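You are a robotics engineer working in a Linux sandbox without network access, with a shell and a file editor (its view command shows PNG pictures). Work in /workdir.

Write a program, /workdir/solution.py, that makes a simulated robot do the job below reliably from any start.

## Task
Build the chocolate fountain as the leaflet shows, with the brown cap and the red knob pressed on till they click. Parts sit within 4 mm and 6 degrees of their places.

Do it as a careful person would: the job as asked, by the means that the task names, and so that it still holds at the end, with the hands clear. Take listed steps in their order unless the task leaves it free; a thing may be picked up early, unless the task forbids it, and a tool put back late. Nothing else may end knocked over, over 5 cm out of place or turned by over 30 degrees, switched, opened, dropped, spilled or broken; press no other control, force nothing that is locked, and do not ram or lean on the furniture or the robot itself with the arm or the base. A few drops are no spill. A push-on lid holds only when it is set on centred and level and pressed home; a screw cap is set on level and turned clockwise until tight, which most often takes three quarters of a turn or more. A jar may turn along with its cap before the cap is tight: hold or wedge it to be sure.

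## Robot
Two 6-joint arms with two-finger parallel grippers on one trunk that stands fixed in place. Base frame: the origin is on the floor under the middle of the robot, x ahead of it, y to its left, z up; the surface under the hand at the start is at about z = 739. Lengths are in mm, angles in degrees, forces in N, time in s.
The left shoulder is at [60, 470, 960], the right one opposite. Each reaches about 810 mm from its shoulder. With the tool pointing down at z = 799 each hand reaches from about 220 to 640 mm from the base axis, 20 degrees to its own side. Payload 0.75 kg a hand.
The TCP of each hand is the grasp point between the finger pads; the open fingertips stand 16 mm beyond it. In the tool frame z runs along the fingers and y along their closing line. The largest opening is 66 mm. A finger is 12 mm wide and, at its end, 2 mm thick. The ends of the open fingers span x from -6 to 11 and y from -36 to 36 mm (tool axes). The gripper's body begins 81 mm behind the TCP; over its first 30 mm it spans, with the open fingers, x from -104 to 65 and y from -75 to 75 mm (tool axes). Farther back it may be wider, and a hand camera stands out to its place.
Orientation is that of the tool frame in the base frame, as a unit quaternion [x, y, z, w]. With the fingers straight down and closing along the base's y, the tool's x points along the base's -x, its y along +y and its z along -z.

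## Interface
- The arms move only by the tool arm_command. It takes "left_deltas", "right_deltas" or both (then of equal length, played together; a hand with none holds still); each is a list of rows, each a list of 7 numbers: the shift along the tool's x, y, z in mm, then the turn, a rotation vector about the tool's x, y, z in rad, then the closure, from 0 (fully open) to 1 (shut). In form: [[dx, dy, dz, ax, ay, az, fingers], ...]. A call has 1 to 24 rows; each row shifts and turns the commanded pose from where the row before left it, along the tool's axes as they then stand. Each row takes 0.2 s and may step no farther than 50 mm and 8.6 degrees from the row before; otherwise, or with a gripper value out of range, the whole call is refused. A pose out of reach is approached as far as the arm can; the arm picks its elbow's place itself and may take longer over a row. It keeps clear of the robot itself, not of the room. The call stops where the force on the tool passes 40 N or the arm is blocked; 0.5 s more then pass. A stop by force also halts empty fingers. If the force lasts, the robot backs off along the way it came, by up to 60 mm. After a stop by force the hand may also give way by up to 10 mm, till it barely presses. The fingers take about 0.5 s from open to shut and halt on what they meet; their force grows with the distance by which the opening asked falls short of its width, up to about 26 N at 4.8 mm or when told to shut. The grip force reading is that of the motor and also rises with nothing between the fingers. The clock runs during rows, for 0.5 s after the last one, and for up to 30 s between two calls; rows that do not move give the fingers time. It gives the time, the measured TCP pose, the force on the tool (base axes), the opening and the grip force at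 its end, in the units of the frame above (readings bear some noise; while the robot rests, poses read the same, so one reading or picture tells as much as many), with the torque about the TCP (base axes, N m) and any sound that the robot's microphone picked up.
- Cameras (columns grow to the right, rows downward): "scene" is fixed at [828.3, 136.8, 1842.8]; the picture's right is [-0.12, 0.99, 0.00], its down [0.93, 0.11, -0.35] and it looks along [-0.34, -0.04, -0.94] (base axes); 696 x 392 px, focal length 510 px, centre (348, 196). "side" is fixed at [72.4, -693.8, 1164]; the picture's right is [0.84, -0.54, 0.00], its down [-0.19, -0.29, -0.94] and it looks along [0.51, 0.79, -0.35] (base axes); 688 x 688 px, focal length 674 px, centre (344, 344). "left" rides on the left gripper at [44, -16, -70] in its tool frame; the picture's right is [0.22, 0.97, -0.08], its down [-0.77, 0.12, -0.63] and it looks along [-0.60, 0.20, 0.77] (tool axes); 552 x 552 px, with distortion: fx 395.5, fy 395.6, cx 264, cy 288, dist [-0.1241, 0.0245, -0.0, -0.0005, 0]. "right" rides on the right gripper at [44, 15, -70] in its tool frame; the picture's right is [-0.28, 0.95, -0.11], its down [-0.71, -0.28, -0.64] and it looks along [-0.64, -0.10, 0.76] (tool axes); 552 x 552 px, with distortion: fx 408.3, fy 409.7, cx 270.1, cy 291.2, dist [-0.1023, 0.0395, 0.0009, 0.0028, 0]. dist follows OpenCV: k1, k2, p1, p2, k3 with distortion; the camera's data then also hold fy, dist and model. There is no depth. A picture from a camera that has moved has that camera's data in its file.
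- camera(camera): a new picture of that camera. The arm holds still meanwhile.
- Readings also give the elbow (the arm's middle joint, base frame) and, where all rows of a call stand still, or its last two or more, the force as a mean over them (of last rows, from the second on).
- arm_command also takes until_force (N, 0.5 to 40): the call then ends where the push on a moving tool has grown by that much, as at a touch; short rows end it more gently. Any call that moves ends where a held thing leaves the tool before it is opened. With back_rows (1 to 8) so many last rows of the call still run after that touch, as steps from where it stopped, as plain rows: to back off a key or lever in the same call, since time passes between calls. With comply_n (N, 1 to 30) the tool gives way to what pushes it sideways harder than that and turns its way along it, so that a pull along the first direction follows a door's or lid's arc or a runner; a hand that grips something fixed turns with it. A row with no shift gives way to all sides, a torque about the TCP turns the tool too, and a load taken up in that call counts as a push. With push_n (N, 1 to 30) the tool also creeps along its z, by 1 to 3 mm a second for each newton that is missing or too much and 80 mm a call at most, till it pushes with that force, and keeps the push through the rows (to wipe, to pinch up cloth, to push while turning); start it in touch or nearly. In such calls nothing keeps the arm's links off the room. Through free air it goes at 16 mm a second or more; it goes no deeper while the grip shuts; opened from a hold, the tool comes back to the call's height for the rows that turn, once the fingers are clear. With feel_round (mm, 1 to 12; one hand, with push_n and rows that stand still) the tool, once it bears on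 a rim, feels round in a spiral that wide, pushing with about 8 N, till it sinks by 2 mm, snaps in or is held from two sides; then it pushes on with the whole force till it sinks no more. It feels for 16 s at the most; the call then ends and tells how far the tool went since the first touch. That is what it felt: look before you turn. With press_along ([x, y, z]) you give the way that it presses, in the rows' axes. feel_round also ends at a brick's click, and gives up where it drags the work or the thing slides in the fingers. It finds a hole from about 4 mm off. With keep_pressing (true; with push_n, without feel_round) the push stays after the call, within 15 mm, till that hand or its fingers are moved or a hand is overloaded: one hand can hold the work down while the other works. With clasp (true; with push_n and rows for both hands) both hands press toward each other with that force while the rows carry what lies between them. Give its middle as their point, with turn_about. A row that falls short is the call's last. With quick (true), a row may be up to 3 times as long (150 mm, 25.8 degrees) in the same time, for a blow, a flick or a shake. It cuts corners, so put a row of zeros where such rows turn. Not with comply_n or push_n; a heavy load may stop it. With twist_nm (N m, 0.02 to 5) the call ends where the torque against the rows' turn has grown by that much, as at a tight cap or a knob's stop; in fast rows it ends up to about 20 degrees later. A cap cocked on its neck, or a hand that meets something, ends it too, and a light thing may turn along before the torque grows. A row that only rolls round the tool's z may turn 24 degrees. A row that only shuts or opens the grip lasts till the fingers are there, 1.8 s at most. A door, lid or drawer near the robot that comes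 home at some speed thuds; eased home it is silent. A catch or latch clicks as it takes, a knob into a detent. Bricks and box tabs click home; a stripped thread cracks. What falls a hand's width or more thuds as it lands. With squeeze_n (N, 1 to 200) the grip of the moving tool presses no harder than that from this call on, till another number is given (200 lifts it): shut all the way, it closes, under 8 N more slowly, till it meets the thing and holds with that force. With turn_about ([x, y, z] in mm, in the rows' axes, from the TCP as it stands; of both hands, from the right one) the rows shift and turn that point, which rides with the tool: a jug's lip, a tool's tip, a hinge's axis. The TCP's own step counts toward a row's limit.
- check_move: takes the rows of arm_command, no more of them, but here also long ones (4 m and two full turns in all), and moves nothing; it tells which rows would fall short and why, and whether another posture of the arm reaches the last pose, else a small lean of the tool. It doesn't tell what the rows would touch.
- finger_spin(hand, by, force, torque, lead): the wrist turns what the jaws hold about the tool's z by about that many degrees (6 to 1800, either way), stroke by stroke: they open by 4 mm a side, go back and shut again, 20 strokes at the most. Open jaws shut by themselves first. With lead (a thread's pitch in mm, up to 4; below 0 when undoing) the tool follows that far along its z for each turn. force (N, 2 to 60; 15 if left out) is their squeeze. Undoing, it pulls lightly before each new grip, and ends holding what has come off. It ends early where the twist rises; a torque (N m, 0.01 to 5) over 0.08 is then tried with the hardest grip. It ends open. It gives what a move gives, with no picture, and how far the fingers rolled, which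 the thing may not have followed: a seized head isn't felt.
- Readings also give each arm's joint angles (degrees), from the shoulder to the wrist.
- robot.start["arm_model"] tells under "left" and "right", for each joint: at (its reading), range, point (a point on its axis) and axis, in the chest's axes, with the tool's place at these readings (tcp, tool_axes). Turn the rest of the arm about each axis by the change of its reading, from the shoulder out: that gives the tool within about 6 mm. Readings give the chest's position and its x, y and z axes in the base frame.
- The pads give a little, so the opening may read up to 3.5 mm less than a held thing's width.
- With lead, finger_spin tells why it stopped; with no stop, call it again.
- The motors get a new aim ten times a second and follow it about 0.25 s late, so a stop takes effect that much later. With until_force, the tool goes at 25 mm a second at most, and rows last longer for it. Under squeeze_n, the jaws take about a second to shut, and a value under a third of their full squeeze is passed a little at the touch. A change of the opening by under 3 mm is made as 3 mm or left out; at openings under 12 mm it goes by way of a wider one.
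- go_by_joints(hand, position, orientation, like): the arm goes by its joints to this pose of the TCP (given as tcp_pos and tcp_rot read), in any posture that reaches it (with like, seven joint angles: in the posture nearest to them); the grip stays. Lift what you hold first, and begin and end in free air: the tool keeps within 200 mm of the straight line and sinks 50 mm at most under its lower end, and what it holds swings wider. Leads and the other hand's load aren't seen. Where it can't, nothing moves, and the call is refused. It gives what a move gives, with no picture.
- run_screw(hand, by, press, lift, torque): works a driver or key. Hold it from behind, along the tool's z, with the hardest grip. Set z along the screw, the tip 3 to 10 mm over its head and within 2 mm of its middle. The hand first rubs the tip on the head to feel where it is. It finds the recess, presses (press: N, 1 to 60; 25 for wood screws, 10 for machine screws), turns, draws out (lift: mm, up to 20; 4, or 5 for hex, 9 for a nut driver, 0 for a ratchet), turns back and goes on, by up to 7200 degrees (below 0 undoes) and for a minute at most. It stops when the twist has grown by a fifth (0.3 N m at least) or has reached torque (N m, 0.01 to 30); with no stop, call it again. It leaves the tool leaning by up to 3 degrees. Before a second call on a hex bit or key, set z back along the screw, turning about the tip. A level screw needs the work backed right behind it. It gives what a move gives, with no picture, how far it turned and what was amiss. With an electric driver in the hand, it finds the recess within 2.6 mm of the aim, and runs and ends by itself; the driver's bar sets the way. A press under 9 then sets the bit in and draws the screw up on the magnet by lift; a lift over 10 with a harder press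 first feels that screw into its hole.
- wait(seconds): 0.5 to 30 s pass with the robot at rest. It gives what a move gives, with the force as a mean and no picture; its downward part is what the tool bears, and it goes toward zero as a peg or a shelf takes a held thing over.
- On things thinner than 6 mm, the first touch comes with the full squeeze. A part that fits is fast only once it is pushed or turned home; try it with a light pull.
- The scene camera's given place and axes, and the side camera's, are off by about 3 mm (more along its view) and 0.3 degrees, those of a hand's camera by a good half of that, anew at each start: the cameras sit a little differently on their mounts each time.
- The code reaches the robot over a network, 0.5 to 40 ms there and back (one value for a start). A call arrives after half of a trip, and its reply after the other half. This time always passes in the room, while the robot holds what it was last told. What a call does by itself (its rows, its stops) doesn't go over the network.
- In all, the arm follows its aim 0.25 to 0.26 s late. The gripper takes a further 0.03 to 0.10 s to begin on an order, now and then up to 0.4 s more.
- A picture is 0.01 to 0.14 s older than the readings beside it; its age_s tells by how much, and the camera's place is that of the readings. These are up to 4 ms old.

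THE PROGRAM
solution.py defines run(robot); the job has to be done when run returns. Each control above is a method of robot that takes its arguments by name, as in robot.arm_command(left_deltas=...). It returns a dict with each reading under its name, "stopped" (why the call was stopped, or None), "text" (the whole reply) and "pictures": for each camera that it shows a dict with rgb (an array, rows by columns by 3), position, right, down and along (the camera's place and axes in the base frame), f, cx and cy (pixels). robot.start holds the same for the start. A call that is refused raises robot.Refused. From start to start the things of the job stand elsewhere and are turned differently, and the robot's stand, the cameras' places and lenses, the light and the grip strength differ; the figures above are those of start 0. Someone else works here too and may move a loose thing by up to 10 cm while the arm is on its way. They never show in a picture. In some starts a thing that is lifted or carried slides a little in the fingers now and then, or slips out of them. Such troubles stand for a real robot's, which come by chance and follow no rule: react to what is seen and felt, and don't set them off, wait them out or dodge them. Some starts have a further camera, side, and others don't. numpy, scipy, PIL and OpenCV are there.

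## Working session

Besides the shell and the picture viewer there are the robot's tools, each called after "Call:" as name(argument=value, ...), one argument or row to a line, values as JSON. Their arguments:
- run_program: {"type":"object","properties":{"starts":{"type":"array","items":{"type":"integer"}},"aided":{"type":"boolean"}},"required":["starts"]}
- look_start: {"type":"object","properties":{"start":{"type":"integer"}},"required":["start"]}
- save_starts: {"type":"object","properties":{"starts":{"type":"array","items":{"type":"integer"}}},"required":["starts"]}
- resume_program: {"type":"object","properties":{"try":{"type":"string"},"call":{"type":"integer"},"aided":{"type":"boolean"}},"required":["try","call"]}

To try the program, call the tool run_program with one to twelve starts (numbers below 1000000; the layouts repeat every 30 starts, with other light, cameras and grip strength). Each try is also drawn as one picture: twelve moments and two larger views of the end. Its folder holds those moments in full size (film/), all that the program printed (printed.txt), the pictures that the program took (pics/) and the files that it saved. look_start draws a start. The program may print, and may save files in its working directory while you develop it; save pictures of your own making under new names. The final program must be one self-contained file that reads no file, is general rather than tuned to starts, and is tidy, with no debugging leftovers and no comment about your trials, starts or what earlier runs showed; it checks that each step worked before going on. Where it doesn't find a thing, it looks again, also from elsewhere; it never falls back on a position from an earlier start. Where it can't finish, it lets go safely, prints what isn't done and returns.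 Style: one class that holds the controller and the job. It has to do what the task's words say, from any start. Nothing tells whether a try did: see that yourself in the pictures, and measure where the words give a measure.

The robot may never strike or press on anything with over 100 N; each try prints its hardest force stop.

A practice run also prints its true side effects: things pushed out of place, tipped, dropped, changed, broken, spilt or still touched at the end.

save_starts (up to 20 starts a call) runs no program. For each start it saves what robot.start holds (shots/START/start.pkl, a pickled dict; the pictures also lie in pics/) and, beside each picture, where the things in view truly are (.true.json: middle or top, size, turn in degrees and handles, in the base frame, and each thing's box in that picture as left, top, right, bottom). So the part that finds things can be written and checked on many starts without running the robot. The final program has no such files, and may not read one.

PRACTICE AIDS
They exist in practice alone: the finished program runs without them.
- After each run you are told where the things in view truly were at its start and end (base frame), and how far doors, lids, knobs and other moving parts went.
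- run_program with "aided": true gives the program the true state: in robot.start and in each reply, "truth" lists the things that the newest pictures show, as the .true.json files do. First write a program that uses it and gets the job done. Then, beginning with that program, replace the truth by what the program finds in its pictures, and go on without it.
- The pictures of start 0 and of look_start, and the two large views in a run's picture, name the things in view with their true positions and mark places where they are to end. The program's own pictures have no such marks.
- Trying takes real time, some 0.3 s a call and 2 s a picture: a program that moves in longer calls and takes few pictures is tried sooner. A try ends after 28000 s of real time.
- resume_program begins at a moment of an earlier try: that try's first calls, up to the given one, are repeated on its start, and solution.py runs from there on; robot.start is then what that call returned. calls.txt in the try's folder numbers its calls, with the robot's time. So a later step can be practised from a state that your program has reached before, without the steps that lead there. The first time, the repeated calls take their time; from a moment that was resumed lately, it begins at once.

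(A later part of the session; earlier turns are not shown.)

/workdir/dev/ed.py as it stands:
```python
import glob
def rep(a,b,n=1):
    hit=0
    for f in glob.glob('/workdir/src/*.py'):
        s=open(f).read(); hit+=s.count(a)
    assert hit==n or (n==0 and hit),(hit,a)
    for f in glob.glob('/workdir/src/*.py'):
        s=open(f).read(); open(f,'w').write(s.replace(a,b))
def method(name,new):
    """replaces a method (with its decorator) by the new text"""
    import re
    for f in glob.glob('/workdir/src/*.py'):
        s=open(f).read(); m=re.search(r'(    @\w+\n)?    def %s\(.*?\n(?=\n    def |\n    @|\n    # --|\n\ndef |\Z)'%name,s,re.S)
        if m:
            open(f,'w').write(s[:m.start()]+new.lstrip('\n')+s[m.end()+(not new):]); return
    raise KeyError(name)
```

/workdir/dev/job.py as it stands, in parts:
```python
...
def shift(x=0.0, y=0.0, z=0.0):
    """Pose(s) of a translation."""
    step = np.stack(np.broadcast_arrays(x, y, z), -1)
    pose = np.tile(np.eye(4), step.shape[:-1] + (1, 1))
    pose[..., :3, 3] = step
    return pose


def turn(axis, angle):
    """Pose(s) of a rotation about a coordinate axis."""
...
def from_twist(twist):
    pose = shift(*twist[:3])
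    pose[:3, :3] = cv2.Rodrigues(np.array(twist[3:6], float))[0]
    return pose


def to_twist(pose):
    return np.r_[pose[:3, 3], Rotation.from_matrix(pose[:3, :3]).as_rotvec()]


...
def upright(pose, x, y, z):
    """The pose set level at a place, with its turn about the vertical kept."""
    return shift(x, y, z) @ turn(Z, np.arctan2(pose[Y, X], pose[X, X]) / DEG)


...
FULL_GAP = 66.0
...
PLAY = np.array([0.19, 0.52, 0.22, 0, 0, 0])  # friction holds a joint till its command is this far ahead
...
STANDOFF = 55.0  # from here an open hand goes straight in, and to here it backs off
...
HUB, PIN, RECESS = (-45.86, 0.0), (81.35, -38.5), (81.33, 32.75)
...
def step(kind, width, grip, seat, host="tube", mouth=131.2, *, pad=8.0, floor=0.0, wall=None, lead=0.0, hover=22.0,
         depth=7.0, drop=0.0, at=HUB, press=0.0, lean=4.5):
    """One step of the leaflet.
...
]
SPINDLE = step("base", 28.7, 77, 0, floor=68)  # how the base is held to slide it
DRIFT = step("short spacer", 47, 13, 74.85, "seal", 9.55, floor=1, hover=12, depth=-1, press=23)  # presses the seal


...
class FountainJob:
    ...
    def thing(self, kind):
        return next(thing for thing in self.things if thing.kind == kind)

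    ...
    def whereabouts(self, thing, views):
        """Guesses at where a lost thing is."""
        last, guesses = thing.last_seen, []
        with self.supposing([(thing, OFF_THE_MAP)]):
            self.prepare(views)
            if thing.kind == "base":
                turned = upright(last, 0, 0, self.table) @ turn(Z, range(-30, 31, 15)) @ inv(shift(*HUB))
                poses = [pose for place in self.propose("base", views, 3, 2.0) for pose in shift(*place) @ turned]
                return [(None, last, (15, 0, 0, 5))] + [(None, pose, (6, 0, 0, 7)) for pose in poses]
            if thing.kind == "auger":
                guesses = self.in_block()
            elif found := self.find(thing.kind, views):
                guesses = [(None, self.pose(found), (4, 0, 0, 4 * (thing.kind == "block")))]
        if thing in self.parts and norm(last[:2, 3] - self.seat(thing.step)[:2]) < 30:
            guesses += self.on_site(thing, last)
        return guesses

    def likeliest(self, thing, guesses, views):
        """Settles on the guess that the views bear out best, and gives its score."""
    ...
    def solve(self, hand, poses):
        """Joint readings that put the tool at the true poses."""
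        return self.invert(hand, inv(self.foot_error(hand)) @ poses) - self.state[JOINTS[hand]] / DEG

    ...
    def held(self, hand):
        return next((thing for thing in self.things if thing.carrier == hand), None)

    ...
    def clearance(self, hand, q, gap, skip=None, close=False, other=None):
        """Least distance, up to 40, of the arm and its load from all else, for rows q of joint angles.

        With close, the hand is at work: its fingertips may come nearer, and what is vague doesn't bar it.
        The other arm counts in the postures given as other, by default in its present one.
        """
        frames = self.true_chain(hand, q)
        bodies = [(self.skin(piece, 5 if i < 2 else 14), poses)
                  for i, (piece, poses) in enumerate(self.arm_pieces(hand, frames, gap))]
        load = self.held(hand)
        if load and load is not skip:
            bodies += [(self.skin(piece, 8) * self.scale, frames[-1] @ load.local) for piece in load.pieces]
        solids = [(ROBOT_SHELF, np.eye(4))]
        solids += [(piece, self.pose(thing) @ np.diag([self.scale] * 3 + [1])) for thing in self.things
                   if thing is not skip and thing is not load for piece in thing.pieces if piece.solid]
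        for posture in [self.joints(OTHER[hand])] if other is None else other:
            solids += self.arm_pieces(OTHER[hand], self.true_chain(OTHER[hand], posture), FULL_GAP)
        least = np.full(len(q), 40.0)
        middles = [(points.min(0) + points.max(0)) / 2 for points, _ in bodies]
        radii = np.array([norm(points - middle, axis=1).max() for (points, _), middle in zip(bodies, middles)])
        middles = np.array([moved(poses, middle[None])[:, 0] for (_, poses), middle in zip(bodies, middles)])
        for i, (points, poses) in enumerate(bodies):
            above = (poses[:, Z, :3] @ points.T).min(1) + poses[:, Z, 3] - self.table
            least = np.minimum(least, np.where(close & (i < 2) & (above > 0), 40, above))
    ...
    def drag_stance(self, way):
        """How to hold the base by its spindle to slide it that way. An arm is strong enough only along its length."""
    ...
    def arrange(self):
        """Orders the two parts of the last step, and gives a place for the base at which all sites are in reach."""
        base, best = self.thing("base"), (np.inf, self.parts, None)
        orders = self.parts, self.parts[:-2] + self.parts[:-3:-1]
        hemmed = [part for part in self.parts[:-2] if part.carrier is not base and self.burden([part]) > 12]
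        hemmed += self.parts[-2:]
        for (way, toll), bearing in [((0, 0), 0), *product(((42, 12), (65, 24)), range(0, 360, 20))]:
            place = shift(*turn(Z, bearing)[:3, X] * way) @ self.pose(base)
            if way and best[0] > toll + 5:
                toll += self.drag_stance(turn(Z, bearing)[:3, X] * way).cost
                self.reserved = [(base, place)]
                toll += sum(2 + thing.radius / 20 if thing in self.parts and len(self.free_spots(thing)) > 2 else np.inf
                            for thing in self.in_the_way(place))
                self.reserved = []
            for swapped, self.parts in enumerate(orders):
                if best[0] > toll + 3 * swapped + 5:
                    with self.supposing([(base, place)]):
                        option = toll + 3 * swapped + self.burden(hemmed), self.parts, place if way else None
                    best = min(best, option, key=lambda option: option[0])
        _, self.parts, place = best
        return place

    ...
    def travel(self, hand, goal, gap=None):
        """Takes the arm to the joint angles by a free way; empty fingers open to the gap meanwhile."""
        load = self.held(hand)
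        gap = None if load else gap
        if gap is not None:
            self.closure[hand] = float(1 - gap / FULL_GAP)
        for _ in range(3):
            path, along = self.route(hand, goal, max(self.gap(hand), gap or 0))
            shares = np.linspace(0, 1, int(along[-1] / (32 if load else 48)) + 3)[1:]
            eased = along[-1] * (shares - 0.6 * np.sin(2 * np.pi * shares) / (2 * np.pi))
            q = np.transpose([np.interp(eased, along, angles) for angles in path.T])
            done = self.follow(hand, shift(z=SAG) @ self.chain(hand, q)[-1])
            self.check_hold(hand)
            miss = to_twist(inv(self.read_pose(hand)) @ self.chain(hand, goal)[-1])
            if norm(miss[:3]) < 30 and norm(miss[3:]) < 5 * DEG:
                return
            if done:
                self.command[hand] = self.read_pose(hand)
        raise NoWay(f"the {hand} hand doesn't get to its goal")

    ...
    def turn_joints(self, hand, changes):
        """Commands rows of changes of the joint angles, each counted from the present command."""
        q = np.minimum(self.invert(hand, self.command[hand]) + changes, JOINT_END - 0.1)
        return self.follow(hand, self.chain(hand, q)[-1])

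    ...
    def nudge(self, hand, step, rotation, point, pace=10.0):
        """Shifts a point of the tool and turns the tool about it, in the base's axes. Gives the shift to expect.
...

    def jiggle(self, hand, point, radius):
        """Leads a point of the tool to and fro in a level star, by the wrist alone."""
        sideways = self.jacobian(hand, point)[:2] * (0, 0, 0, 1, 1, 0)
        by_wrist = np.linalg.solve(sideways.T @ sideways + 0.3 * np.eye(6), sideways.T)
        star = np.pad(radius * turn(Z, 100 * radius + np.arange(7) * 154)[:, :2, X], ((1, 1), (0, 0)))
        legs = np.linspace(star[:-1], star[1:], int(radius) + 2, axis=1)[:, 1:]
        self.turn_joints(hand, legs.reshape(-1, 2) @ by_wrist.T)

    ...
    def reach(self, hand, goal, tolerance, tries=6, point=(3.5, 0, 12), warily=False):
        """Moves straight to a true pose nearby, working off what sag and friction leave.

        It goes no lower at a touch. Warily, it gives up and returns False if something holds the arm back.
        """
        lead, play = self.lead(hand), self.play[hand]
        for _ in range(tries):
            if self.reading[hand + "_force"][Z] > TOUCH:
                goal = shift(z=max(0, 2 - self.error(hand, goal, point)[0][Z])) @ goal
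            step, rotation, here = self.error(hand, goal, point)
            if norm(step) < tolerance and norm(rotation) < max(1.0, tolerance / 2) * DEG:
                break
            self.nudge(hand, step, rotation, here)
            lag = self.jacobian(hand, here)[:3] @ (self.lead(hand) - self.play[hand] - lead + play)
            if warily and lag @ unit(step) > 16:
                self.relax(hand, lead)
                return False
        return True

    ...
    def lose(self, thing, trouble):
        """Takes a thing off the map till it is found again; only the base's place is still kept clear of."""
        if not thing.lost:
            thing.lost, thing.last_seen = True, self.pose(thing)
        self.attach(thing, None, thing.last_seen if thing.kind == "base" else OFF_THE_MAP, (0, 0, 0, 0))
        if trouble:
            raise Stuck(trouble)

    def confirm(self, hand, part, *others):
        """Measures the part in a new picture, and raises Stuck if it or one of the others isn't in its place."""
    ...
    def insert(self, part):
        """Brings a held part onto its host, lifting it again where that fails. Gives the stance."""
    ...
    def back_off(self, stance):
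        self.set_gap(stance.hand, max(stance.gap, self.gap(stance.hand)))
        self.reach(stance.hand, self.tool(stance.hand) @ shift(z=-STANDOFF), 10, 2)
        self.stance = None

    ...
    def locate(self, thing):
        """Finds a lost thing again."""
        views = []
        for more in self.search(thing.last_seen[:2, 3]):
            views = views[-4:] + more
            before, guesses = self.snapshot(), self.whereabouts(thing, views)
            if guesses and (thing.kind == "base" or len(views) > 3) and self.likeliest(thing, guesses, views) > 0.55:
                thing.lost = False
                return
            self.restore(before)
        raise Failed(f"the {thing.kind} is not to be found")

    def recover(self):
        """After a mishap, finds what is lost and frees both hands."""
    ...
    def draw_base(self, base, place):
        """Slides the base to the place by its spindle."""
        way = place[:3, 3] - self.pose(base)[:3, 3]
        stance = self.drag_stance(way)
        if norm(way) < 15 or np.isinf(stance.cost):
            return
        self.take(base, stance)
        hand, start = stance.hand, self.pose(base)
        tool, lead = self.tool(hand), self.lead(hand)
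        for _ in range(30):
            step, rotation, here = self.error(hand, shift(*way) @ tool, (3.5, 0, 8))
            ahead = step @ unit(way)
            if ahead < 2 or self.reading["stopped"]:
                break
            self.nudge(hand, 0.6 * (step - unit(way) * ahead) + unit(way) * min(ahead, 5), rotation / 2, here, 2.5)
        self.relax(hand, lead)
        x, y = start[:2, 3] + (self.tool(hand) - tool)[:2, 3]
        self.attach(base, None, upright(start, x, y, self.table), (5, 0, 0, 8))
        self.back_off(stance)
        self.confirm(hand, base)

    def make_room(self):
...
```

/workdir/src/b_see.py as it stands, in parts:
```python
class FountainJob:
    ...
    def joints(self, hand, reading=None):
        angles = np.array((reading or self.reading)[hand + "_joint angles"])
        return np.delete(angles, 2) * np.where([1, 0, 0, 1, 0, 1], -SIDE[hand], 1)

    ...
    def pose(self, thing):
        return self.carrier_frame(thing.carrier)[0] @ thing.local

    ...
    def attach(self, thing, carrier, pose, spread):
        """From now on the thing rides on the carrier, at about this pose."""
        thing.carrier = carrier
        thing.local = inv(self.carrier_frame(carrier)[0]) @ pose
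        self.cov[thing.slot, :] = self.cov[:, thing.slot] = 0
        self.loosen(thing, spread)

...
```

```bash
cd /workdir; cat > tmp/e.py <<'E'
import sys; sys.path.insert(0,'dev')
from ed import *
rep('''    def jiggle(self, hand, point, radius):''','''    def glide(self, hand, goal):
        """Takes the tool along a straight line to near a true pose."""
        tool = self.tool(hand)
        twist = to_twist(inv(tool) @ goal)
        shares = np.linspace(0, 1, int(norm(twist[:3]) / 10) + 2)
        q = self.solve(hand, np.array([tool @ from_twist(share * twist) for share in shares]))
        self.turn_joints(hand, q[1:] - q[0] + np.sign(q[-1] - q[0]) * PLAY - self.play[hand])

    def jiggle(self, hand, point, radius):''')
rep('''            self.nudge(hand, step, rotation, here)
            lag =''','''            if norm(step) > 12:
                self.glide(hand, goal)
            else:
                self.nudge(hand, step, rotation, here)
            lag =''')
rep('''        for _ in range(3):
            path, along = self.route''','''        if self.clearance(hand, self.joints(hand)[None], self.gap(hand))[0] < 1:
            self.glide(hand, shift(z=STANDOFF) @ self.tool(hand))
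        for _ in range(3):
            path, along = self.route''')
rep('''        load = self.held(hand)
        gap = None if load else gap
        if gap is not None:
            self.closure[hand] = float(1 - gap / FULL_GAP)
        if self.clearance(hand, self.joints(hand)[None], self.gap(hand))[0] < 1:
            self.glide(hand, shift(z=STANDOFF) @ self.tool(hand))
''','''        if self.clearance(hand, self.joints(hand)[None], self.gap(hand))[0] < 1:
            self.glide(hand, shift(z=STANDOFF) @ self.tool(hand))
        load = self.held(hand)
        gap = None if load else gap
        if gap is not None:
            self.closure[hand] = float(1 - gap / FULL_GAP)
''')
rep('''        way = place[:3, 3] - self.pose(base)[:3, 3]
''','''        way = (place - self.pose(base))[:3] @ (*HUB, 0, 1)
''')
rep('''        self.attach(base, None, upright(start, x, y, self.table), (5, 0, 0, 8))
        self.back_off(stance)
        self.confirm(hand, base)
''','''        self.attach(base, None, upright(start, x, y, self.table), (0, 0, 0, 0))
        self.lose(base, None)
        self.recover()
''')
rep('''            if guesses and (thing.kind == "base" or len(views) > 3) and self.likeliest(thing, guesses, views) > 0.55:''',
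'''            if guesses and (towered or len(views) > 3) and self.likeliest(thing, guesses, views) > 0.55:''')
rep('''        """Finds a lost thing again."""
        views = []
''','''        """Finds a lost thing again; a base with a tower, if it can be, before any hand moves."""
        views, towered = [], self.thing("tube").carrier is thing
''')
rep("turn(Z, range(-30, 31, 15)) @ inv(shift(*HUB))","turn(Z, range(-30, 31, 10)) @ inv(shift(*HUB))")
rep("(None, pose, (6, 0, 0, 7)) for pose in poses]","(None, pose, (6, 0, 0, 5)) for pose in poses]")
rep('''        for (way, toll), bearing in [((0, 0), 0), *product(((42, 12), (65, 24)), range(0, 360, 20))]:
            place = shift(*turn(Z, bearing)[:3, X] * way) @ self.pose(base)
            if way and best[0] > toll + 5:
                toll += self.drag_stance(turn(Z, bearing)[:3, X] * way).cost
''','''        for (length, toll), bearing in [((0, 0), 0), *product(((42, 12), (65, 24)), range(0, 360, 20))]:
            way, hub = turn(Z, bearing)[:3, X] * length, self.pose(base) @ shift(*HUB)
            place = shift(*way) @ hub @ turn(Z, -TRAIL * way @ hub[:3, Y]) @ inv(shift(*HUB))
            if length and best[0] > toll + 5:
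                toll += self.drag_stance(way).cost
''')
rep("self.parts, place if way else None","self.parts, place if length else None")
rep('''SPINDLE = step("base", 28.7, 77, 0, floor=68)  # how the base is held to slide it
''','''SPINDLE = step("base", 28.7, 77, 0, floor=68)  # how the base is held to slide it
TRAIL = 0.18  # degrees that the base turns for each mm that its spindle is drawn sideways
''')
E
python3 tmp/e.py; dev/mk.sh; grep -n "    def \|# ---" src/b_see.py | sed 's/    def //; s/(self, /(/' | tr '\n' ' '; sed -n '/def new_thing/,/def pose/p; /def attach/,/def snapshot/p' src/b_see.py | head -90
```

```text
6:__init__(robot): 23:    # ---------------------------------------------------------------- kinematics 25:joints(hand, reading=None): 29:read_pose(hand, reading=None): 36:chain(hand, q): 45:foot_error(hand): 48:true_chain(hand, q): 52:likeness(hand, q): 56:tool_frame(hand, reading=None): 69:tool(hand): 72:eye(hand): 75:    # -------------------------------------------------------------------- filter 78:scale(self): 82:table(self): 85:carrier_frame(carrier): 95:thing_frame(thing): 101:pose(thing): 105:new_thing(kind, local, pieces=None): 116:adopt(thing, spread): 122:attach(thing, carrier, pose, spread): 129:loosen(thing, spread): 134:snapshot(self): 137:restore(snapshot): 142:change_posture(hand, q): 150:correct(link, information, pull): 161:    # ------------------------------------------------------------------ pictures 163:make_view(camera, picture, reading): 190:place_view(view): 201:pixels(view, points): 211:rays(view, pixels): 217:in_frame(view, pixels): 221:piece_outline(piece, eye, step): 225:    add_line(start, end): 261:piece_hides(piece, points, eye): 290:finger_poses(gap): 293:screens(view): 308:unhidden(points, screens, but=None): 324:outline(view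, thing, relative, screens, spacing=4.0): 343:draw(view, outline, relative): 354:edge_fit(view, pixels, normals, tolerance): 361:edge_peaks(view, pixels, normals, reach): 375:rough_twists(view, outline, relative, prior): 400:refine(view, outline, relative, prior, twist): 422:measure(view, thing, screens): 448:study(view, things): 460:calibrate_mount(view):     def new_thing(kind, local, pieces=None):
        """A thing on the table that the filter doesn't hold yet."""
        pieces = pieces or SHAPES[kind]
        points = np.vstack([piece.edges.reshape(-1, 3) if piece.profile is None else
                            np.vstack([np.insert(piece.profile * (sign, 1), 1, 0, 1) + piece.at for sign in (-1, 1)])
                            for piece in pieces])
        middle = (points.min(0) + points.max(0)) / 2
        return Thing(kind=kind, pieces=pieces, carrier=None, local=local, slot=None, middle=middle,
                     bound=norm(points - middle, axis=1).max(), radius=max(piece.extent[1, Y] for piece in pieces),
                     height=points[:, Z].max(), score=0.0, lost=False, last_seen=None, clicks=0)

    def adopt(self, thing, spread):
        thing.slot = slice(len(self.cov), len(self.cov) + 6)
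        self.cov = np.pad(self.cov, (0, 6))
        self.things.append(thing)
        self.loosen(thing, spread)

    def attach(self, thing, carrier, pose, spread):
    def attach(self, thing, carrier, pose, spread):
        """From now on the thing rides on the carrier, at about this pose."""
        """From now on the thing rides on the carrier, at about this pose."""
        thing.carrier = carrier
        thing.carrier = carrier
        thing.local = inv(self.carrier_frame(carrier)[0]) @ pose
        thing.local = inv(self.carrier_frame(carrier)[0]) @ pose
        self.cov[thing.slot, :] = self.cov[:, thing.slot] = 0
        self.cov[thing.slot, :] = self.cov[:, thing.slot] = 0
        self.loosen(thing, spread)
        self.loosen(thing, spread)


    def loosen(self, thing, spread):
    def loosen(self, thing, spread):
        """Allows for a move of (sideways, upward, tilt, spin) in the thing's own axes."""
        """Allows for a move of (sideways, upward, tilt, spin) in the thing's own axes."""
        side, up, tilt, spin = spread
        side, up, tilt, spin = spread
        self.cov[thing.slot, thing.slot] += np.diag([side, side, up, tilt * DEG, tilt * DEG, spin * DEG]) ** 2
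        self.cov[thing.slot, thing.slot] += np.diag([side, side, up, tilt * DEG, tilt * DEG, spin * DEG]) ** 2


    def snapshot(self):
    def snapshot(self):
        return self.state.copy(), self.cov.copy(), [(thing, thing.carrier, thing.local) for thing in self.things]

    def restore(self, snapshot):
        self.state, self.cov, self.things = snapshot[0].copy(), snapshot[1].copy(), []
        for thing, thing.carrier, thing.local in snapshot[2]:
            self.things.append(thing)

    def change_posture(self, hand, q):
        kept, slot = self.likeness(hand, q), WOBBLE[hand]
        self.state[slot] *= kept
        self.cov[slot, :] *= kept
        self.cov[:, slot] *= kept
        self.cov[slot, slot] += (1 - kept ** 2) * np.diag(WOBBLE_ERROR ** 2)
        self.last_look[hand] = q

    def correct(self, link, information, pull):
        """Kalman update by a measurement of link @ state, given in information form."""
        cross = self.cov @ link.T
        gain = cross @ inv(np.eye(len(link)) + information @ link @ cross)
        step = gain @ pull
        self.cov -= gain @ information @ cross.T
        self.cov = (self.cov + self.cov.T) / 2
        self.state += step[:FIRST_THING]
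        for thing in self.things:
            thing.local = thing.local @ from_twist(step[thing.slot])

    # ------------------------------------------------------------------ pictures

    def make_view(self, camera, picture, reading):
        """A picture with its edges and, for eight directions, the distance to the nearest one."""
        given = shift(*picture["position"])
        given[:3, :3] = Rotation.from_matrix(np.c_[picture["right"], picture["down"], picture["along"]]).as_matrix()
        rgb = np.asarray(picture["rgb"], np.float32)
        opponent = np.array([[1, 1, 1], [0.9, -0.9, 0], [0.45, 0.45, -0.9]], np.float32) * 8
        tone = cv2.GaussianBlur(np.sqrt(rgb + 10) @ opponent.T, (0, 0), 0.7)
        dx, dy = (cv2.Sobel(tone, cv2.CV_32F, *order) / 8 for order in ((1, 0), (0, 1)))
        strength = np.sqrt((dx ** 2 + dy ** 2).sum(2))
        grain = max(0.45, float(np.percentile(strength, 40)))
        edges = cv2.Canny((dx * 64).astype(np.int16), (dy * 64).astype(np.int16),
                          64 * 2.2 * grain, 64 * 3.5 * grain, L2gradient=True) > 0
        angle = np.arctan2(2 * (dx * dy).sum(2), (dx ** 2 - dy ** 2).sum(2)) / 2
        gaps = []
        for k in range(8):
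            alike = edges & (np.abs(np.cos(angle - k * np.pi / 8)) > np.cos(20 * DEG))
            gap = cv2.distanceTransform((~alike).astype(np.uint8), cv2.DIST_L2, 3)
            gaps.append(np.minimum(gap * 4, 255).astype(np.uint8))
        view = Record(camera=camera, reading=reading, given=given, rgb=rgb.astype(np.uint8), tone=tone, grain=grain,
```

```bash
cd /workdir && ls && wc -l src/*.py && cat dev/mk.sh && cat dev/sol_wrap.py && df -h . | tail -1 && ls runs | tail -15
```

```text
dev
pics
runs
shots
solution.py
src
start0
tmp
   278 src/a_head.py
   479 src/b_see.py
   331 src/c_find.py
   346 src/d_plan.py
   135 src/e_move.py
   530 src/f_job.py
  2099 total
#!/bin/bash
cd /workdir; cat src/[a-z]_*.py > dev/job.py
import sys; sys.path.insert(0,'/workdir/dev')
from wrap import *
def run(robot): go(robot)
/dev/vda        252G   41G   42G  50% /
037_start3
037_start5
037_start6
038_start10
039_start10
041_start120
041_start121
041_start124
041_start127
041_start134
041_start137
041_start141
041_start144
041_start146
041_start149
```

```bash
cd /workdir && cat src/f_job.py
```

```text
    # ------------------------------------------------------------ handling parts

    def look(self, hand, *things):
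        """Takes a picture and measures the things in it, after what bears them and the base as landmarks.

        Whatever has left its place on the table is noted as lost.
        """
        view, order = self.picture(hand), [self.thing("base")]
        for thing in [thing.carrier for thing in things if thing.carrier not in (None, *HANDS)] + list(things):
            order += [thing] * (thing not in order)
        view.matches = dict(zip(order, self.study(view, order)))
        self.place_view(view)
        view.screens = self.screens(view)
        for thing in self.things:
            if thing.kind in LOOKS and thing.carrier is None and not thing.lost and self.is_gone(thing, view):
                self.lose(thing, "the base is not where it was" * (thing.kind == "base"))
        return view

    def check_hold(self, hand):
        """Raises Stuck if the fingers have lost the part."""
        part = self.held(hand)
        if part and self.gap(hand) < 0.25 * part.step.width:
            self.lose(part, "it is not between the fingers")

    def lose(self, thing, trouble):
        """Takes a thing off the map till it is found again; only the base's place is still kept clear of."""
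        if not thing.lost:
            thing.lost, thing.last_seen = True, self.pose(thing)
        self.attach(thing, None, thing.last_seen if thing.kind == "base" else OFF_THE_MAP, (0, 0, 0, 0))
        if trouble:
            raise Stuck(trouble)

    def confirm(self, hand, part, *others):
        """Measures the part in a new picture, and raises Stuck if it or one of the others isn't in its place."""
        match = self.look(hand, part).matches[part]
        for thing in (part, *others):
            if thing.lost:
                raise Stuck(f"the {thing.kind} is not where it was")
        if match and not match.good:
            self.lose(part, "it is not where it was")
        part.score = match.score if match else 0.0

    def track(self, part, *others, left_at=()):
        """Looks at a held part. If it fits less well than before, finds out how it has slid in the fingers."""
        hand, pose = part.carrier, self.pose(part)
        view = self.look(hand, part, *others)
        match = view.matches[part]
        if match is None or match.good and match.score > max(0.5, part.score - 0.12):
            return
        spread, before = (2, 4, 6, 10 * (part.kind == "auger")), self.snapshot()
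        pad = self.tool(hand) @ shift(3.5, 0, part.step.pad)
        slides = shift(z=-np.arange(-8, part.height - part.step.grip + 14, 8))
        swings = pad @ turn(Y, range(-32, 33, 16)) @ inv(pad)
        guesses = [(hand, swing @ slide @ pose, spread) for swing, slide in product(swings, slides)]
        part.score = self.likeliest(part, guesses + [(*place, (2, 0.5, 0.5, 0)) for place in left_at], [view])
        if part.score < max(0.5, match.score + 0.1 * match.good):
            self.restore(before)
            part.score = match.score
        if part.carrier != hand:
            raise Stuck("it has stayed behind")
        if part.score < 0.36:
            raise Stuck("it has shifted in the fingers")

    def take(self, part, stance):
        """Grips the part in the stance, and lifts it."""
        hand = stance.hand
        self.park(OTHER[hand])
        grip = inv(self.pose(part)) @ stance.tool
        self.travel(hand, self.solve(hand, stance.tool @ shift(z=-STANDOFF)), stance.gap)
        for back, tolerance, tries in ((22, 3.0, 2), (6, 2.0, 2), (0, 1.0, 6)):
            if back:
                self.loosen(part, (1, 0, 0, 0))
                self.confirm(hand, part, *self.things)
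            self.stance = stance
            if not self.reach(hand, self.pose(part) @ grip @ shift(z=-back), tolerance, tries, warily=True):
                self.add_clutter((self.tool(hand) @ shift(z=-130))[:3, 3], 40)
                raise Stuck("something is in the hand's way")
        place = part.carrier, self.pose(part)
        self.close_on(hand, part)
        self.confirm(hand, part)
        if stance.rise:
            self.reach(hand, shift(z=stance.rise) @ self.tool(hand), 8, 2)
            self.check_hold(hand)
            self.slacken(part, 1, 3)
            self.track(part, left_at=[place])

    def slacken(self, part, slide, swing):
        """Allows for a held part's sliding and swinging between the pads."""
        to_part = adjoint(inv(part.local) @ shift(3.5, 0, 10))
        spread = np.r_[slide, slide / 4, slide, np.array([0.4, 1, 0.4]) * swing * DEG]
        if part.step.wall:
            spread[3] = swing * DEG
        if part.kind != "auger":
            to_part[5] = 0
        self.cov[part.slot, part.slot] += to_part @ np.diag(spread ** 2) @ to_part.T

    @staticmethod
    def grip_on(part):
        """The tool's pose in a held part's frame, that frame turned about its axis to face the tool's way."""
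        grip = inv(part.local)
        return turn(Z, np.arctan2(grip[X, Y], grip[Y, Y]) / DEG) @ grip

    def aim(self, part, site, heading):
        """What the held part lacks sideways and in tilt, where its lead is, and its foot's height."""
        entry, seat, height = self.entry(site), self.seat(site), self.pose(part)[Z, 3]
        foot = entry + (seat - entry) * np.clip((entry[Z] - height) / max(entry[Z] - seat[Z], 60), 0, 1)
        goal = shift(*foot[:2], height) @ turn(Z, heading) @ self.grip_on(part)
        lead = moved(part.local, np.array([[0, 0, site.lead * self.scale]]))[0]
        return *self.error(part.carrier, goal, lead), height

    def sink(self, part, site, heading, height, stride, search=(), push=4.0):
        """Lowers the held part's foot to the height, steering it along the host's axis. False if it is blocked.

        Once the command is `push` beyond where it bears on something, it jiggles by the radii in search.
        """
        hand, slack, search = part.carrier, 0.0, list(search)
        for _ in range(40):
            step, rotation, point, foot = self.aim(part, site, heading)
            if foot < height + 1:
                return True
            wide = 0 < foot - self.entry(site)[Z] < 2 * norm(step[:2]) - 4
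            step *= np.clip(norm(step[:2]) / 3, 0.4, 0.9)
            step[Z] = -np.clip(foot - height, 2.4, stride) * (slack < push and not wide)
            if slack > push and not search:
                return False
            expected = self.nudge(hand, step, 0.5 * rotation, point, stride / 2.5)
            if slack > push:
                self.jiggle(hand, point, search.pop(0))
            self.check_hold(hand)
            slack = max(0.0, slack - expected[Z] - 1.2 * (foot - self.pose(part)[Z, 3]))
        return False

    def close_on(self, hand, part):
        pose = self.pose(part)
        self.set_gap(hand, 0)
        swing = 1.5 + 0.06 * part.radius * bool(part.step.wall)
        self.attach(part, hand, pose, (swing, 0.7, 1.5, 10 * (part.kind == "auger")))
        self.check_hold(hand)

    def seated(self, part, cameras):
        """Sees where a part that was let go has come to rest. True if it sits in its place."""
        views = [self.look(camera, self.thing(part.step.host)) for camera in cameras]
        if self.likeliest(part, self.on_site(part, self.pose(part)), views) < 0.42:
            self.lose(part, "it hasn't stayed on")
        pose = self.pose(part)
        square = pose[Z, Z] > np.cos(part.step.lean * DEG) if part.step.lean else self.clicks > part.clicks
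        return square and abs(pose[Z, 3] - self.seat(part.step)[Z]) < 2.7

    def press(self, hand, goal, point, force, limit, rock=0.0):
        """Pushes the tool's point straight down till it bears with that force at the goal, or something clicks.

        On the way there it pushes no harder than the limit, and jiggles by the radius `rock` where it sticks.
        It stops if a held part gives way in the fingers.
        """
        lead, clicks, gap, height = self.lead(hand), self.clicks, self.gap(hand), np.inf
        for _ in range(30):
            step, rotation, here = self.error(hand, goal, point)
            load = np.array(self.reading[hand + "_force"])
            if self.clicks > clicks or self.reading["stopped"] or norm(load) > FULL_PUSH + 1:
                break
            at_end = (self.joints(hand) + self.lead(hand) > JOINT_END - 0.2).any()
            slipping = self.held(hand) and self.gap(hand) < gap - 1
            if at_end or slipping or load[Z] > (force if step[Z] > -1.5 else limit):
                break
            jacobian = self.jacobian(hand, here)
            give = jacobian @ (jacobian[Z] / DEG / STIFFNESS) if load[Z] > 7 else np.eye(6)[Z]
            self.nudge(hand, step * (0.7, 0.7, 0) - 3 * give[:3], 0.5 * rotation - 3 * give[3:], here, 2)
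            if rock and load[Z] > 10 and here[Z] > height - 0.7:
                self.jiggle(hand, here, rock)
            height = here[Z]
        self.relax(hand, lead)

    def straighten(self, tube, stance):
        """Takes the leaning tube again and rights it under pressure, so that its flange levels the seal."""
        hand, pose, pad = stance.hand, self.pose(tube), (3.5, 0, tube.step.pad)
        leaning = pose @ inv(upright(pose, *pose[:3, 3]))
        grasp = leaning @ shift(*pose[:3, 3]) @ turn(Z, stance.heading) @ stance.grip
        self.set_gap(hand, FULL_GAP)
        for back in (20, 0):
            self.reach(hand, grasp @ shift(z=-back), 1 + back / 10, point=pad)
        self.set_gap(hand, 0)
        self.press(hand, shift(z=-4) @ inv(leaning) @ self.tool(hand), pad, 0, 20)

    def tamp(self, part, stance):
        """Presses a part that has stuck on its way home with the fingertips on its top, nearer to its high side."""
        hand = stance.hand
        tool, pose, seat = self.tool(hand), self.pose(part), self.seat(part.step)
        profile = part.pieces[0].profile * self.scale
        radii, heights = profile[profile[:, 1] == profile[:, 1].max()].T
        level = turn(Z, np.arctan2(-tool[X, Y], tool[Y, Y]) / DEG)
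        tilt = np.arctan2(-tool[Z, X], -tool[Z, Z]) / DEG
        tip = np.array([np.interp(tilt, (-4, 4), (-4.5, 10)), 0, 16])
        top = moved(pose, np.array([[0, 0, heights[0]]]))[0]
        aside = -np.clip(0.6 * pose[:3, Z] @ level[:3, X] / DEG, -0.35 * radii.mean(), 0.35 * radii.mean())
        start, goal = (shift(*np.transpose([top, seat + (0, 0, heights[0])])) @ level @ shift(aside)
                       @ turn(Y, 180 - tilt) @ shift(*-tip))
        self.reach(hand, shift(z=12) @ start, 2, point=tip)
        self.set_gap(hand, 0 if radii.min() == 0 else 2 * min(radii.mean() - 1.25, radii.min() + 1.2))
        self.reach(hand, shift(z=5 + radii.mean() * norm(pose[:2, Z])) @ start, 1, point=tip)
        self.press(hand, goal, tip, *(10, 20, 1.2) if part.step.lean else (FULL_PUSH, FULL_PUSH))

    def observe(self, part, stance):
        """Measures a held part against its host. False if it is no longer held as the stance has it."""
        base, host = self.thing("base"), self.thing(part.step.host)
        for camera in stance.cameras[:-1]:
            match = self.look(camera, part, host).matches[base]
            if match and match.share > 0.25 and match.score < 0.3:
                self.lose(base, "the base is not where it was")
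        self.track(part, host)
        change = to_twist(inv(stance.grip) @ self.grip_on(part))
        return norm(change[:3]) < 8 and norm(change[3:]) < 8 * DEG

    def look_on(self, part, stance, camera):
        """Brings the free hand's camera to bear on where the part meets its host, square to a camera's view."""
        hand, entry = stance.hand, self.entry(part.step)
        rim = turn(Z, np.arange(0, 360, 30))[:, :3, X] * min(part.radius + 2, 26)
        targets = np.vstack([rim + entry + (0, 0, z) for z in (-8, 0, 8)])
        for q in self.viewpoints(OTHER[hand], targets, entry - self.eye(camera), stance.postures)[:4]:
            with suppress(NoWay):
                self.travel(OTHER[hand], q, FULL_GAP)
                stance.cameras = [OTHER[hand], hand]
                return

    def take_up(self, stance, start):
        """Takes the stance's hand to the pose that it starts from, and notes the postures that it will pass."""
        stance.postures = self.solve(stance.hand, np.array([start, stance.tool, stance.tool @ shift(z=-STANDOFF)]))
        stance.cameras = [stance.hand]
        self.park(OTHER[stance.hand])
        self.travel(stance.hand, stance.postures[0], stance.gap)

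    def bring(self, part):
        """Carries a held part over its host, and gives the stance to set it in."""
        hand, host = part.carrier, self.thing(part.step.host)
        stance, = self.put_stances(hand, part, self.grip_on(part)[None])
        if np.isinf(stance.cost):
            raise Stuck("it can't be set in as it is held")
        self.take_up(stance, shift(z=stance.rise - stance.drop) @ stance.tool)
        self.stance = stance
        self.slacken(part, 1, 2)
        self.track(part, host)
        self.look_on(part, stance, hand)
        return stance

    def approach(self, part, stance):
        """Lowers a hovering part till it nearly meets its host. False if it has slid in the fingers."""
        for above in (13, 6):
            if not self.observe(part, stance):
                return False
            if above == 6 and part.height > 100:
                self.look_on(part, stance, stance.cameras[0])
                self.observe(part, stance)
            self.sink(part, part.step, stance.heading, self.entry(part.step)[Z] + above, above / 2.5, push=8)
        return self.observe(part, stance)

    def thread(self, part, stance):
        """Works a part onto its host, and takes it as far down as the fingers can follow. False if it misses."""
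        hand, site = part.carrier, part.step
        done = self.sink(part, site, stance.heading, self.entry(site)[Z] - site.depth, 2.5, (1.5, 2.5, 3.5))
        self.slacken(part, 0.5, 2)
        if site.host != "base":
            self.loosen(self.thing(site.host), (0.2, 0, 0.5, 0))
        self.observe(part, stance)
        if not done or norm(self.aim(part, site, stance.heading)[0][:2]) > 4:
            return False
        self.sink(part, site, stance.heading, self.seat(site)[Z] + (3 if site.press else stance.drop), 6, (1.5, 2.0))
        if site.press:
            goal = shift(z=self.seat(site)[Z] - self.pose(part)[Z, 3] - 4) @ self.tool(hand)
            self.press(hand, goal, part.local[:3, 3], 0, site.press)
        return True

    def lift_off(self, part):
        """Lifts a held part clear of its host, if it is down on it."""
        way = self.entry(part.step) + (0, 0, part.step.hover + part.step.lead) - self.pose(part)[:3, 3]
        if norm(way[:2]) < 25 and way[Z] > 5:
            self.reach(part.carrier, shift(z=way[Z]) @ self.tool(part.carrier), 4)

    def insert(self, part):
        """Brings a held part onto its host, lifting it again where that fails. Gives the stance."""
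        hand = part.carrier
        for _ in range(4):
            stance = self.bring(part)
            if self.approach(part, stance):
                lead = self.lead(hand)
                done = self.thread(part, stance)
                self.relax(hand, lead)
                if done:
                    return stance
            self.lift_off(part)
        raise Stuck("it is blocked")

    def put(self, part):
        """Sets a held part in its place, and sees to it that it is home."""
        part.clicks = self.clicks
        if part.kind == "cap":
            auger, guide = self.thing("auger"), self.thing("guide")
            self.attach(auger, guide, shift(*self.pose(guide)[:2, 3], self.seat(auger.step)[Z]), (0.5, 1, 0, 0))
        stance = self.insert(part)
        if part.kind == "auger":
            part.pieces = SHAPES["auger tip"]
        self.attach(part, self.thing("base"), self.pose(part), (0, 0, 0, 0))
        self.back_off(stance)
        if not self.settle(part, stance):
            raise Stuck("it doesn't go home")

    def settle(self, part, stance):
        """Looks whether a part on its host is home, and presses it there if need be. False if that fails."""
        site = part.step
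        for tamps_left in (2, 1, 0):
            if site.host != "base":
                self.loosen(self.thing(site.host), (0.3, 0, 0.3, 0))
            if self.seated(part, stance.cameras):
                return True
            if part.kind == "seal":
                self.press_seal()
                return True
            if part.kind == "basin" or not tamps_left:
                return False
            (self.straighten if part.kind == "tube" else self.tamp)(part, stance)
            self.back_off(stance)

    def inspect(self, part):
        """Goes back with empty hands to a part on its host, to settle it."""
        grips, costs = self.grips(part)
        stances = [stance for hand in HANDS for stance in self.put_stances(hand, part, grips)]
        stance = stances[np.argmin(np.tile(costs, 2) + [stance.cost for stance in stances])]
        if np.isinf(stance.cost):
            return False
        self.take_up(stance, stance.tool @ shift(z=-STANDOFF))
        self.look_on(part, stance, stance.hand)
        return self.settle(part, stance)

    def press_seal(self):
        """The seal clings to the spindle, so a spacer is borrowed to press it down evenly."""
        steps = {part: part.step for part in self.parts if part.kind == DRIFT.kind}
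        for part in steps:
            part.step = DRIFT
        spacer = min(steps, key=lambda part: self.plan(part)[0])
        self.persist(self.drift, spacer)
        for part in steps:
            part.step = steps[part]
        self.persist(self.put_by, spacer)

    def drift(self, spacer):
        place = self.fetch(spacer)
        stance = self.insert(spacer)
        self.lift_off(spacer)
        self.slacken(spacer, 2, 3)
        self.track(spacer)
        if not self.seated(self.thing("seal"), stance.cameras):
            raise Stuck("it hasn't pressed the seal home")
        self.set_down(spacer, place)

    def back_off(self, stance):
        self.set_gap(stance.hand, max(stance.gap, self.gap(stance.hand)))
        self.reach(stance.hand, self.tool(stance.hand) @ shift(z=-STANDOFF), 10, 2)
        self.stance = None

    def set_down(self, part, *wished):
        """Stands a held part on the first spot that its hand gets to: a wished one, or else a free one."""
        hand, grip = part.carrier, self.grip_on(part)
        overhang = max(0, 2 - moved(grip, FINGER_SILHOUETTE)[:, Z].min())
        self.park(OTHER[hand])
        for spot in [*wished, *self.free_spots(part)]:
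            stance, = self.take_stances(hand, part, grip[None], shift(*spot[:3, 3] + (0, 0, overhang)))
            with suppress(NoWay):
                if np.isfinite(stance.cost):
                    self.travel(hand, self.solve(hand, shift(z=stance.rise) @ stance.tool))
                    break
        else:
            raise Failed("it can't be set down as it is held")
        self.stance = stance
        self.slacken(part, 1, 2)
        self.look(hand, part, self.thing("block"))
        site = step(part.kind, 0, 0, 0, "base", 0, at=(inv(self.pose(self.thing("base"))) @ spot)[:2, 3] / self.scale)
        self.sink(part, site, stance.heading, spot[Z, 3] + overhang + 10, 12, (1.5, 2.5), push=8)
        lead = self.lead(hand)
        self.sink(part, site, stance.heading, spot[Z, 3] - 20, 3, push=3)
        self.relax(hand, lead)
        pose = self.pose(part)
        if pose[Z, 3] > spot[Z, 3] + overhang + 15:
            self.add_clutter(spot[:3, 3], 10)
            raise Stuck("its spot is taken")
        self.attach(part, None, upright(pose, *pose[:2, 3], spot[Z, 3]), (2, 0, 0, 0))
        self.back_off(stance)
        self.confirm(hand, part)

    def search(self, place):
        """Views from where the hands are, then from over the table, those that show this place first."""
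        yield [self.look(hand) for hand in HANDS]
        stops = [(hand, x + ahead, y + aside, tilt) for hand, (x, y, tilt), (ahead, aside)
                 in product(HANDS, SURVEY, ((0, 0), (50, -80))) if not self.held(hand)]
        stops.sort(key=lambda stop: norm(place - (stop[1] + 110 + 5 * stop[3], stop[2] * SIDE[stop[0]])))
        for hand, *stop in stops:
            goal = self.overhead(hand, *stop, SURVEY_HEIGHT + 30 * self.thing("base").lost)
            if np.isfinite(self.strain(goal)) and self.clearance(hand, goal[None], FULL_GAP, other=())[0] > 30:
                self.park(OTHER[hand])
                self.travel(hand, goal, FULL_GAP)
                yield [self.look(hand)]

    def locate(self, thing):
        """Finds a lost thing again; a base with a tower, if it can be, before any hand moves."""
        views, towered = [], self.thing("tube").carrier is thing
        for more in self.search(thing.last_seen[:2, 3]):
            views = views[-4:] + more
            before, guesses = self.snapshot(), self.whereabouts(thing, views)
            if guesses and (towered or len(views) > 3) and self.likeliest(thing, guesses, views) > 0.55:
                thing.lost = False
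                return
            self.restore(before)
        raise Failed(f"the {thing.kind} is not to be found")

    def recover(self):
        """After a mishap, finds what is lost and frees both hands."""
        if self.stance and not self.held(self.stance.hand):
            self.back_off(self.stance)
        for part in filter(None, map(self.held, HANDS)):
            self.lift_off(part)
        for thing in self.things:
            if thing.lost:
                self.locate(thing)
        for part in filter(None, map(self.held, HANDS)):
            self.set_down(part)

    def persist(self, deed, part, *more):
        """Does something with a part, beginning anew where it goes wrong."""
        for _ in range(6):
            try:
                self.recover()
                return deed(part, *more)
            except Stuck as trouble:
                print(f"The {part.kind}: {trouble}.")
        raise Failed("it has gone wrong too often")

    def fetch(self, part):
        """Gets a part into a hand that can set it in, if need be by way of other spots. Gives where it stood last."""
        for _ in range(3):
            place, (cost, stance, spot) = self.pose(part), self.plan(part)
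            if np.isinf(cost):
                raise Failed("no hand can bring it to its place")
            self.take(part, stance)
            if spot is None:
                return place
            self.set_down(part, spot)
        raise Stuck("it doesn't come within reach")

    def install(self, part):
        if part.carrier is not self.thing("base") or not self.inspect(part):
            self.fetch(part)
            self.put(part)

    def draw_base(self, base, place):
        """Slides the base to the place by its spindle."""
        way = (place - self.pose(base))[:3] @ (*HUB, 0, 1)
        stance = self.drag_stance(way)
        if norm(way) < 15 or np.isinf(stance.cost):
            return
        self.take(base, stance)
        hand, start = stance.hand, self.pose(base)
        tool, lead = self.tool(hand), self.lead(hand)
        for _ in range(30):
            step, rotation, here = self.error(hand, shift(*way) @ tool, (3.5, 0, 8))
            ahead = step @ unit(way)
            if ahead < 2 or self.reading["stopped"]:
                break
            self.nudge(hand, 0.6 * (step - unit(way) * ahead) + unit(way) * min(ahead, 5), rotation / 2, here, 2.5)
        self.relax(hand, lead)
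        x, y = start[:2, 3] + (self.tool(hand) - tool)[:2, 3]
        self.attach(base, None, upright(start, x, y, self.table), (0, 0, 0, 0))
        self.lose(base, None)
        self.recover()

    def make_room(self):
        """While the spindle is bare, moves what would be out of reach once the tower stands."""
        base = self.thing("base")
        for _ in range(2):
            place = self.arrange()
            if place is None:
                break
            self.reserved = [(base, place)]
            for part in self.in_the_way(place):
                self.persist(self.put_by, part, True)
            self.persist(self.draw_base, base, place)
            self.reserved = []
        for part in self.parts:
            if not part.carrier:
                self.persist(self.put_by, part)

    def put_by(self, part, in_the_way=False):
        """Stands a part on a better spot before its turn, if it is in the way or would be out of reach then."""
        later = np.inf if in_the_way else self.forecast(part)
        if later > RELAY_COST + 4 and part.kind != "auger":
            cost, stance, spot = self.plan(part, early=True)
            if cost < later - 1:
                self.take(part, stance)
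                self.set_down(part, spot)

    def let_go(self):
        """Frees the hands as well as can be when the job is given up."""
        for thing in self.things:
            thing.lost = False
        with suppress(Failed, Stuck):
            self.recover()
        for hand in filter(self.held, HANDS):
            for _ in range(30):
                if self.reading[hand + "_force"][Z] < TOUCH:
                    self.reach(hand, shift(z=-10) @ self.tool(hand), 5, 1)
            self.lose(self.held(hand), None)
            self.back_off(Record(hand=hand, gap=FULL_GAP))

    def run(self):
        left = STEPS
        try:
            self.survey()
            for index in range(len(STEPS)):
                if self.parts[index].kind in ("basin", "seal"):
                    self.make_room()
                self.persist(self.install, self.parts[index])
                left = self.parts[index + 1:]
        except (Failed, Stuck, self.robot.Refused) as trouble:
            print(f"Stopped: {trouble}. Not done: {', '.join(entry.kind for entry in left)}.")
            with suppress(self.robot.Refused):
                self.let_go()
        for hand in HANDS:
            with suppress(Stuck, self.robot.Refused):
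                self.park(hand)


def run(robot):
    FountainJob(robot).run()
```

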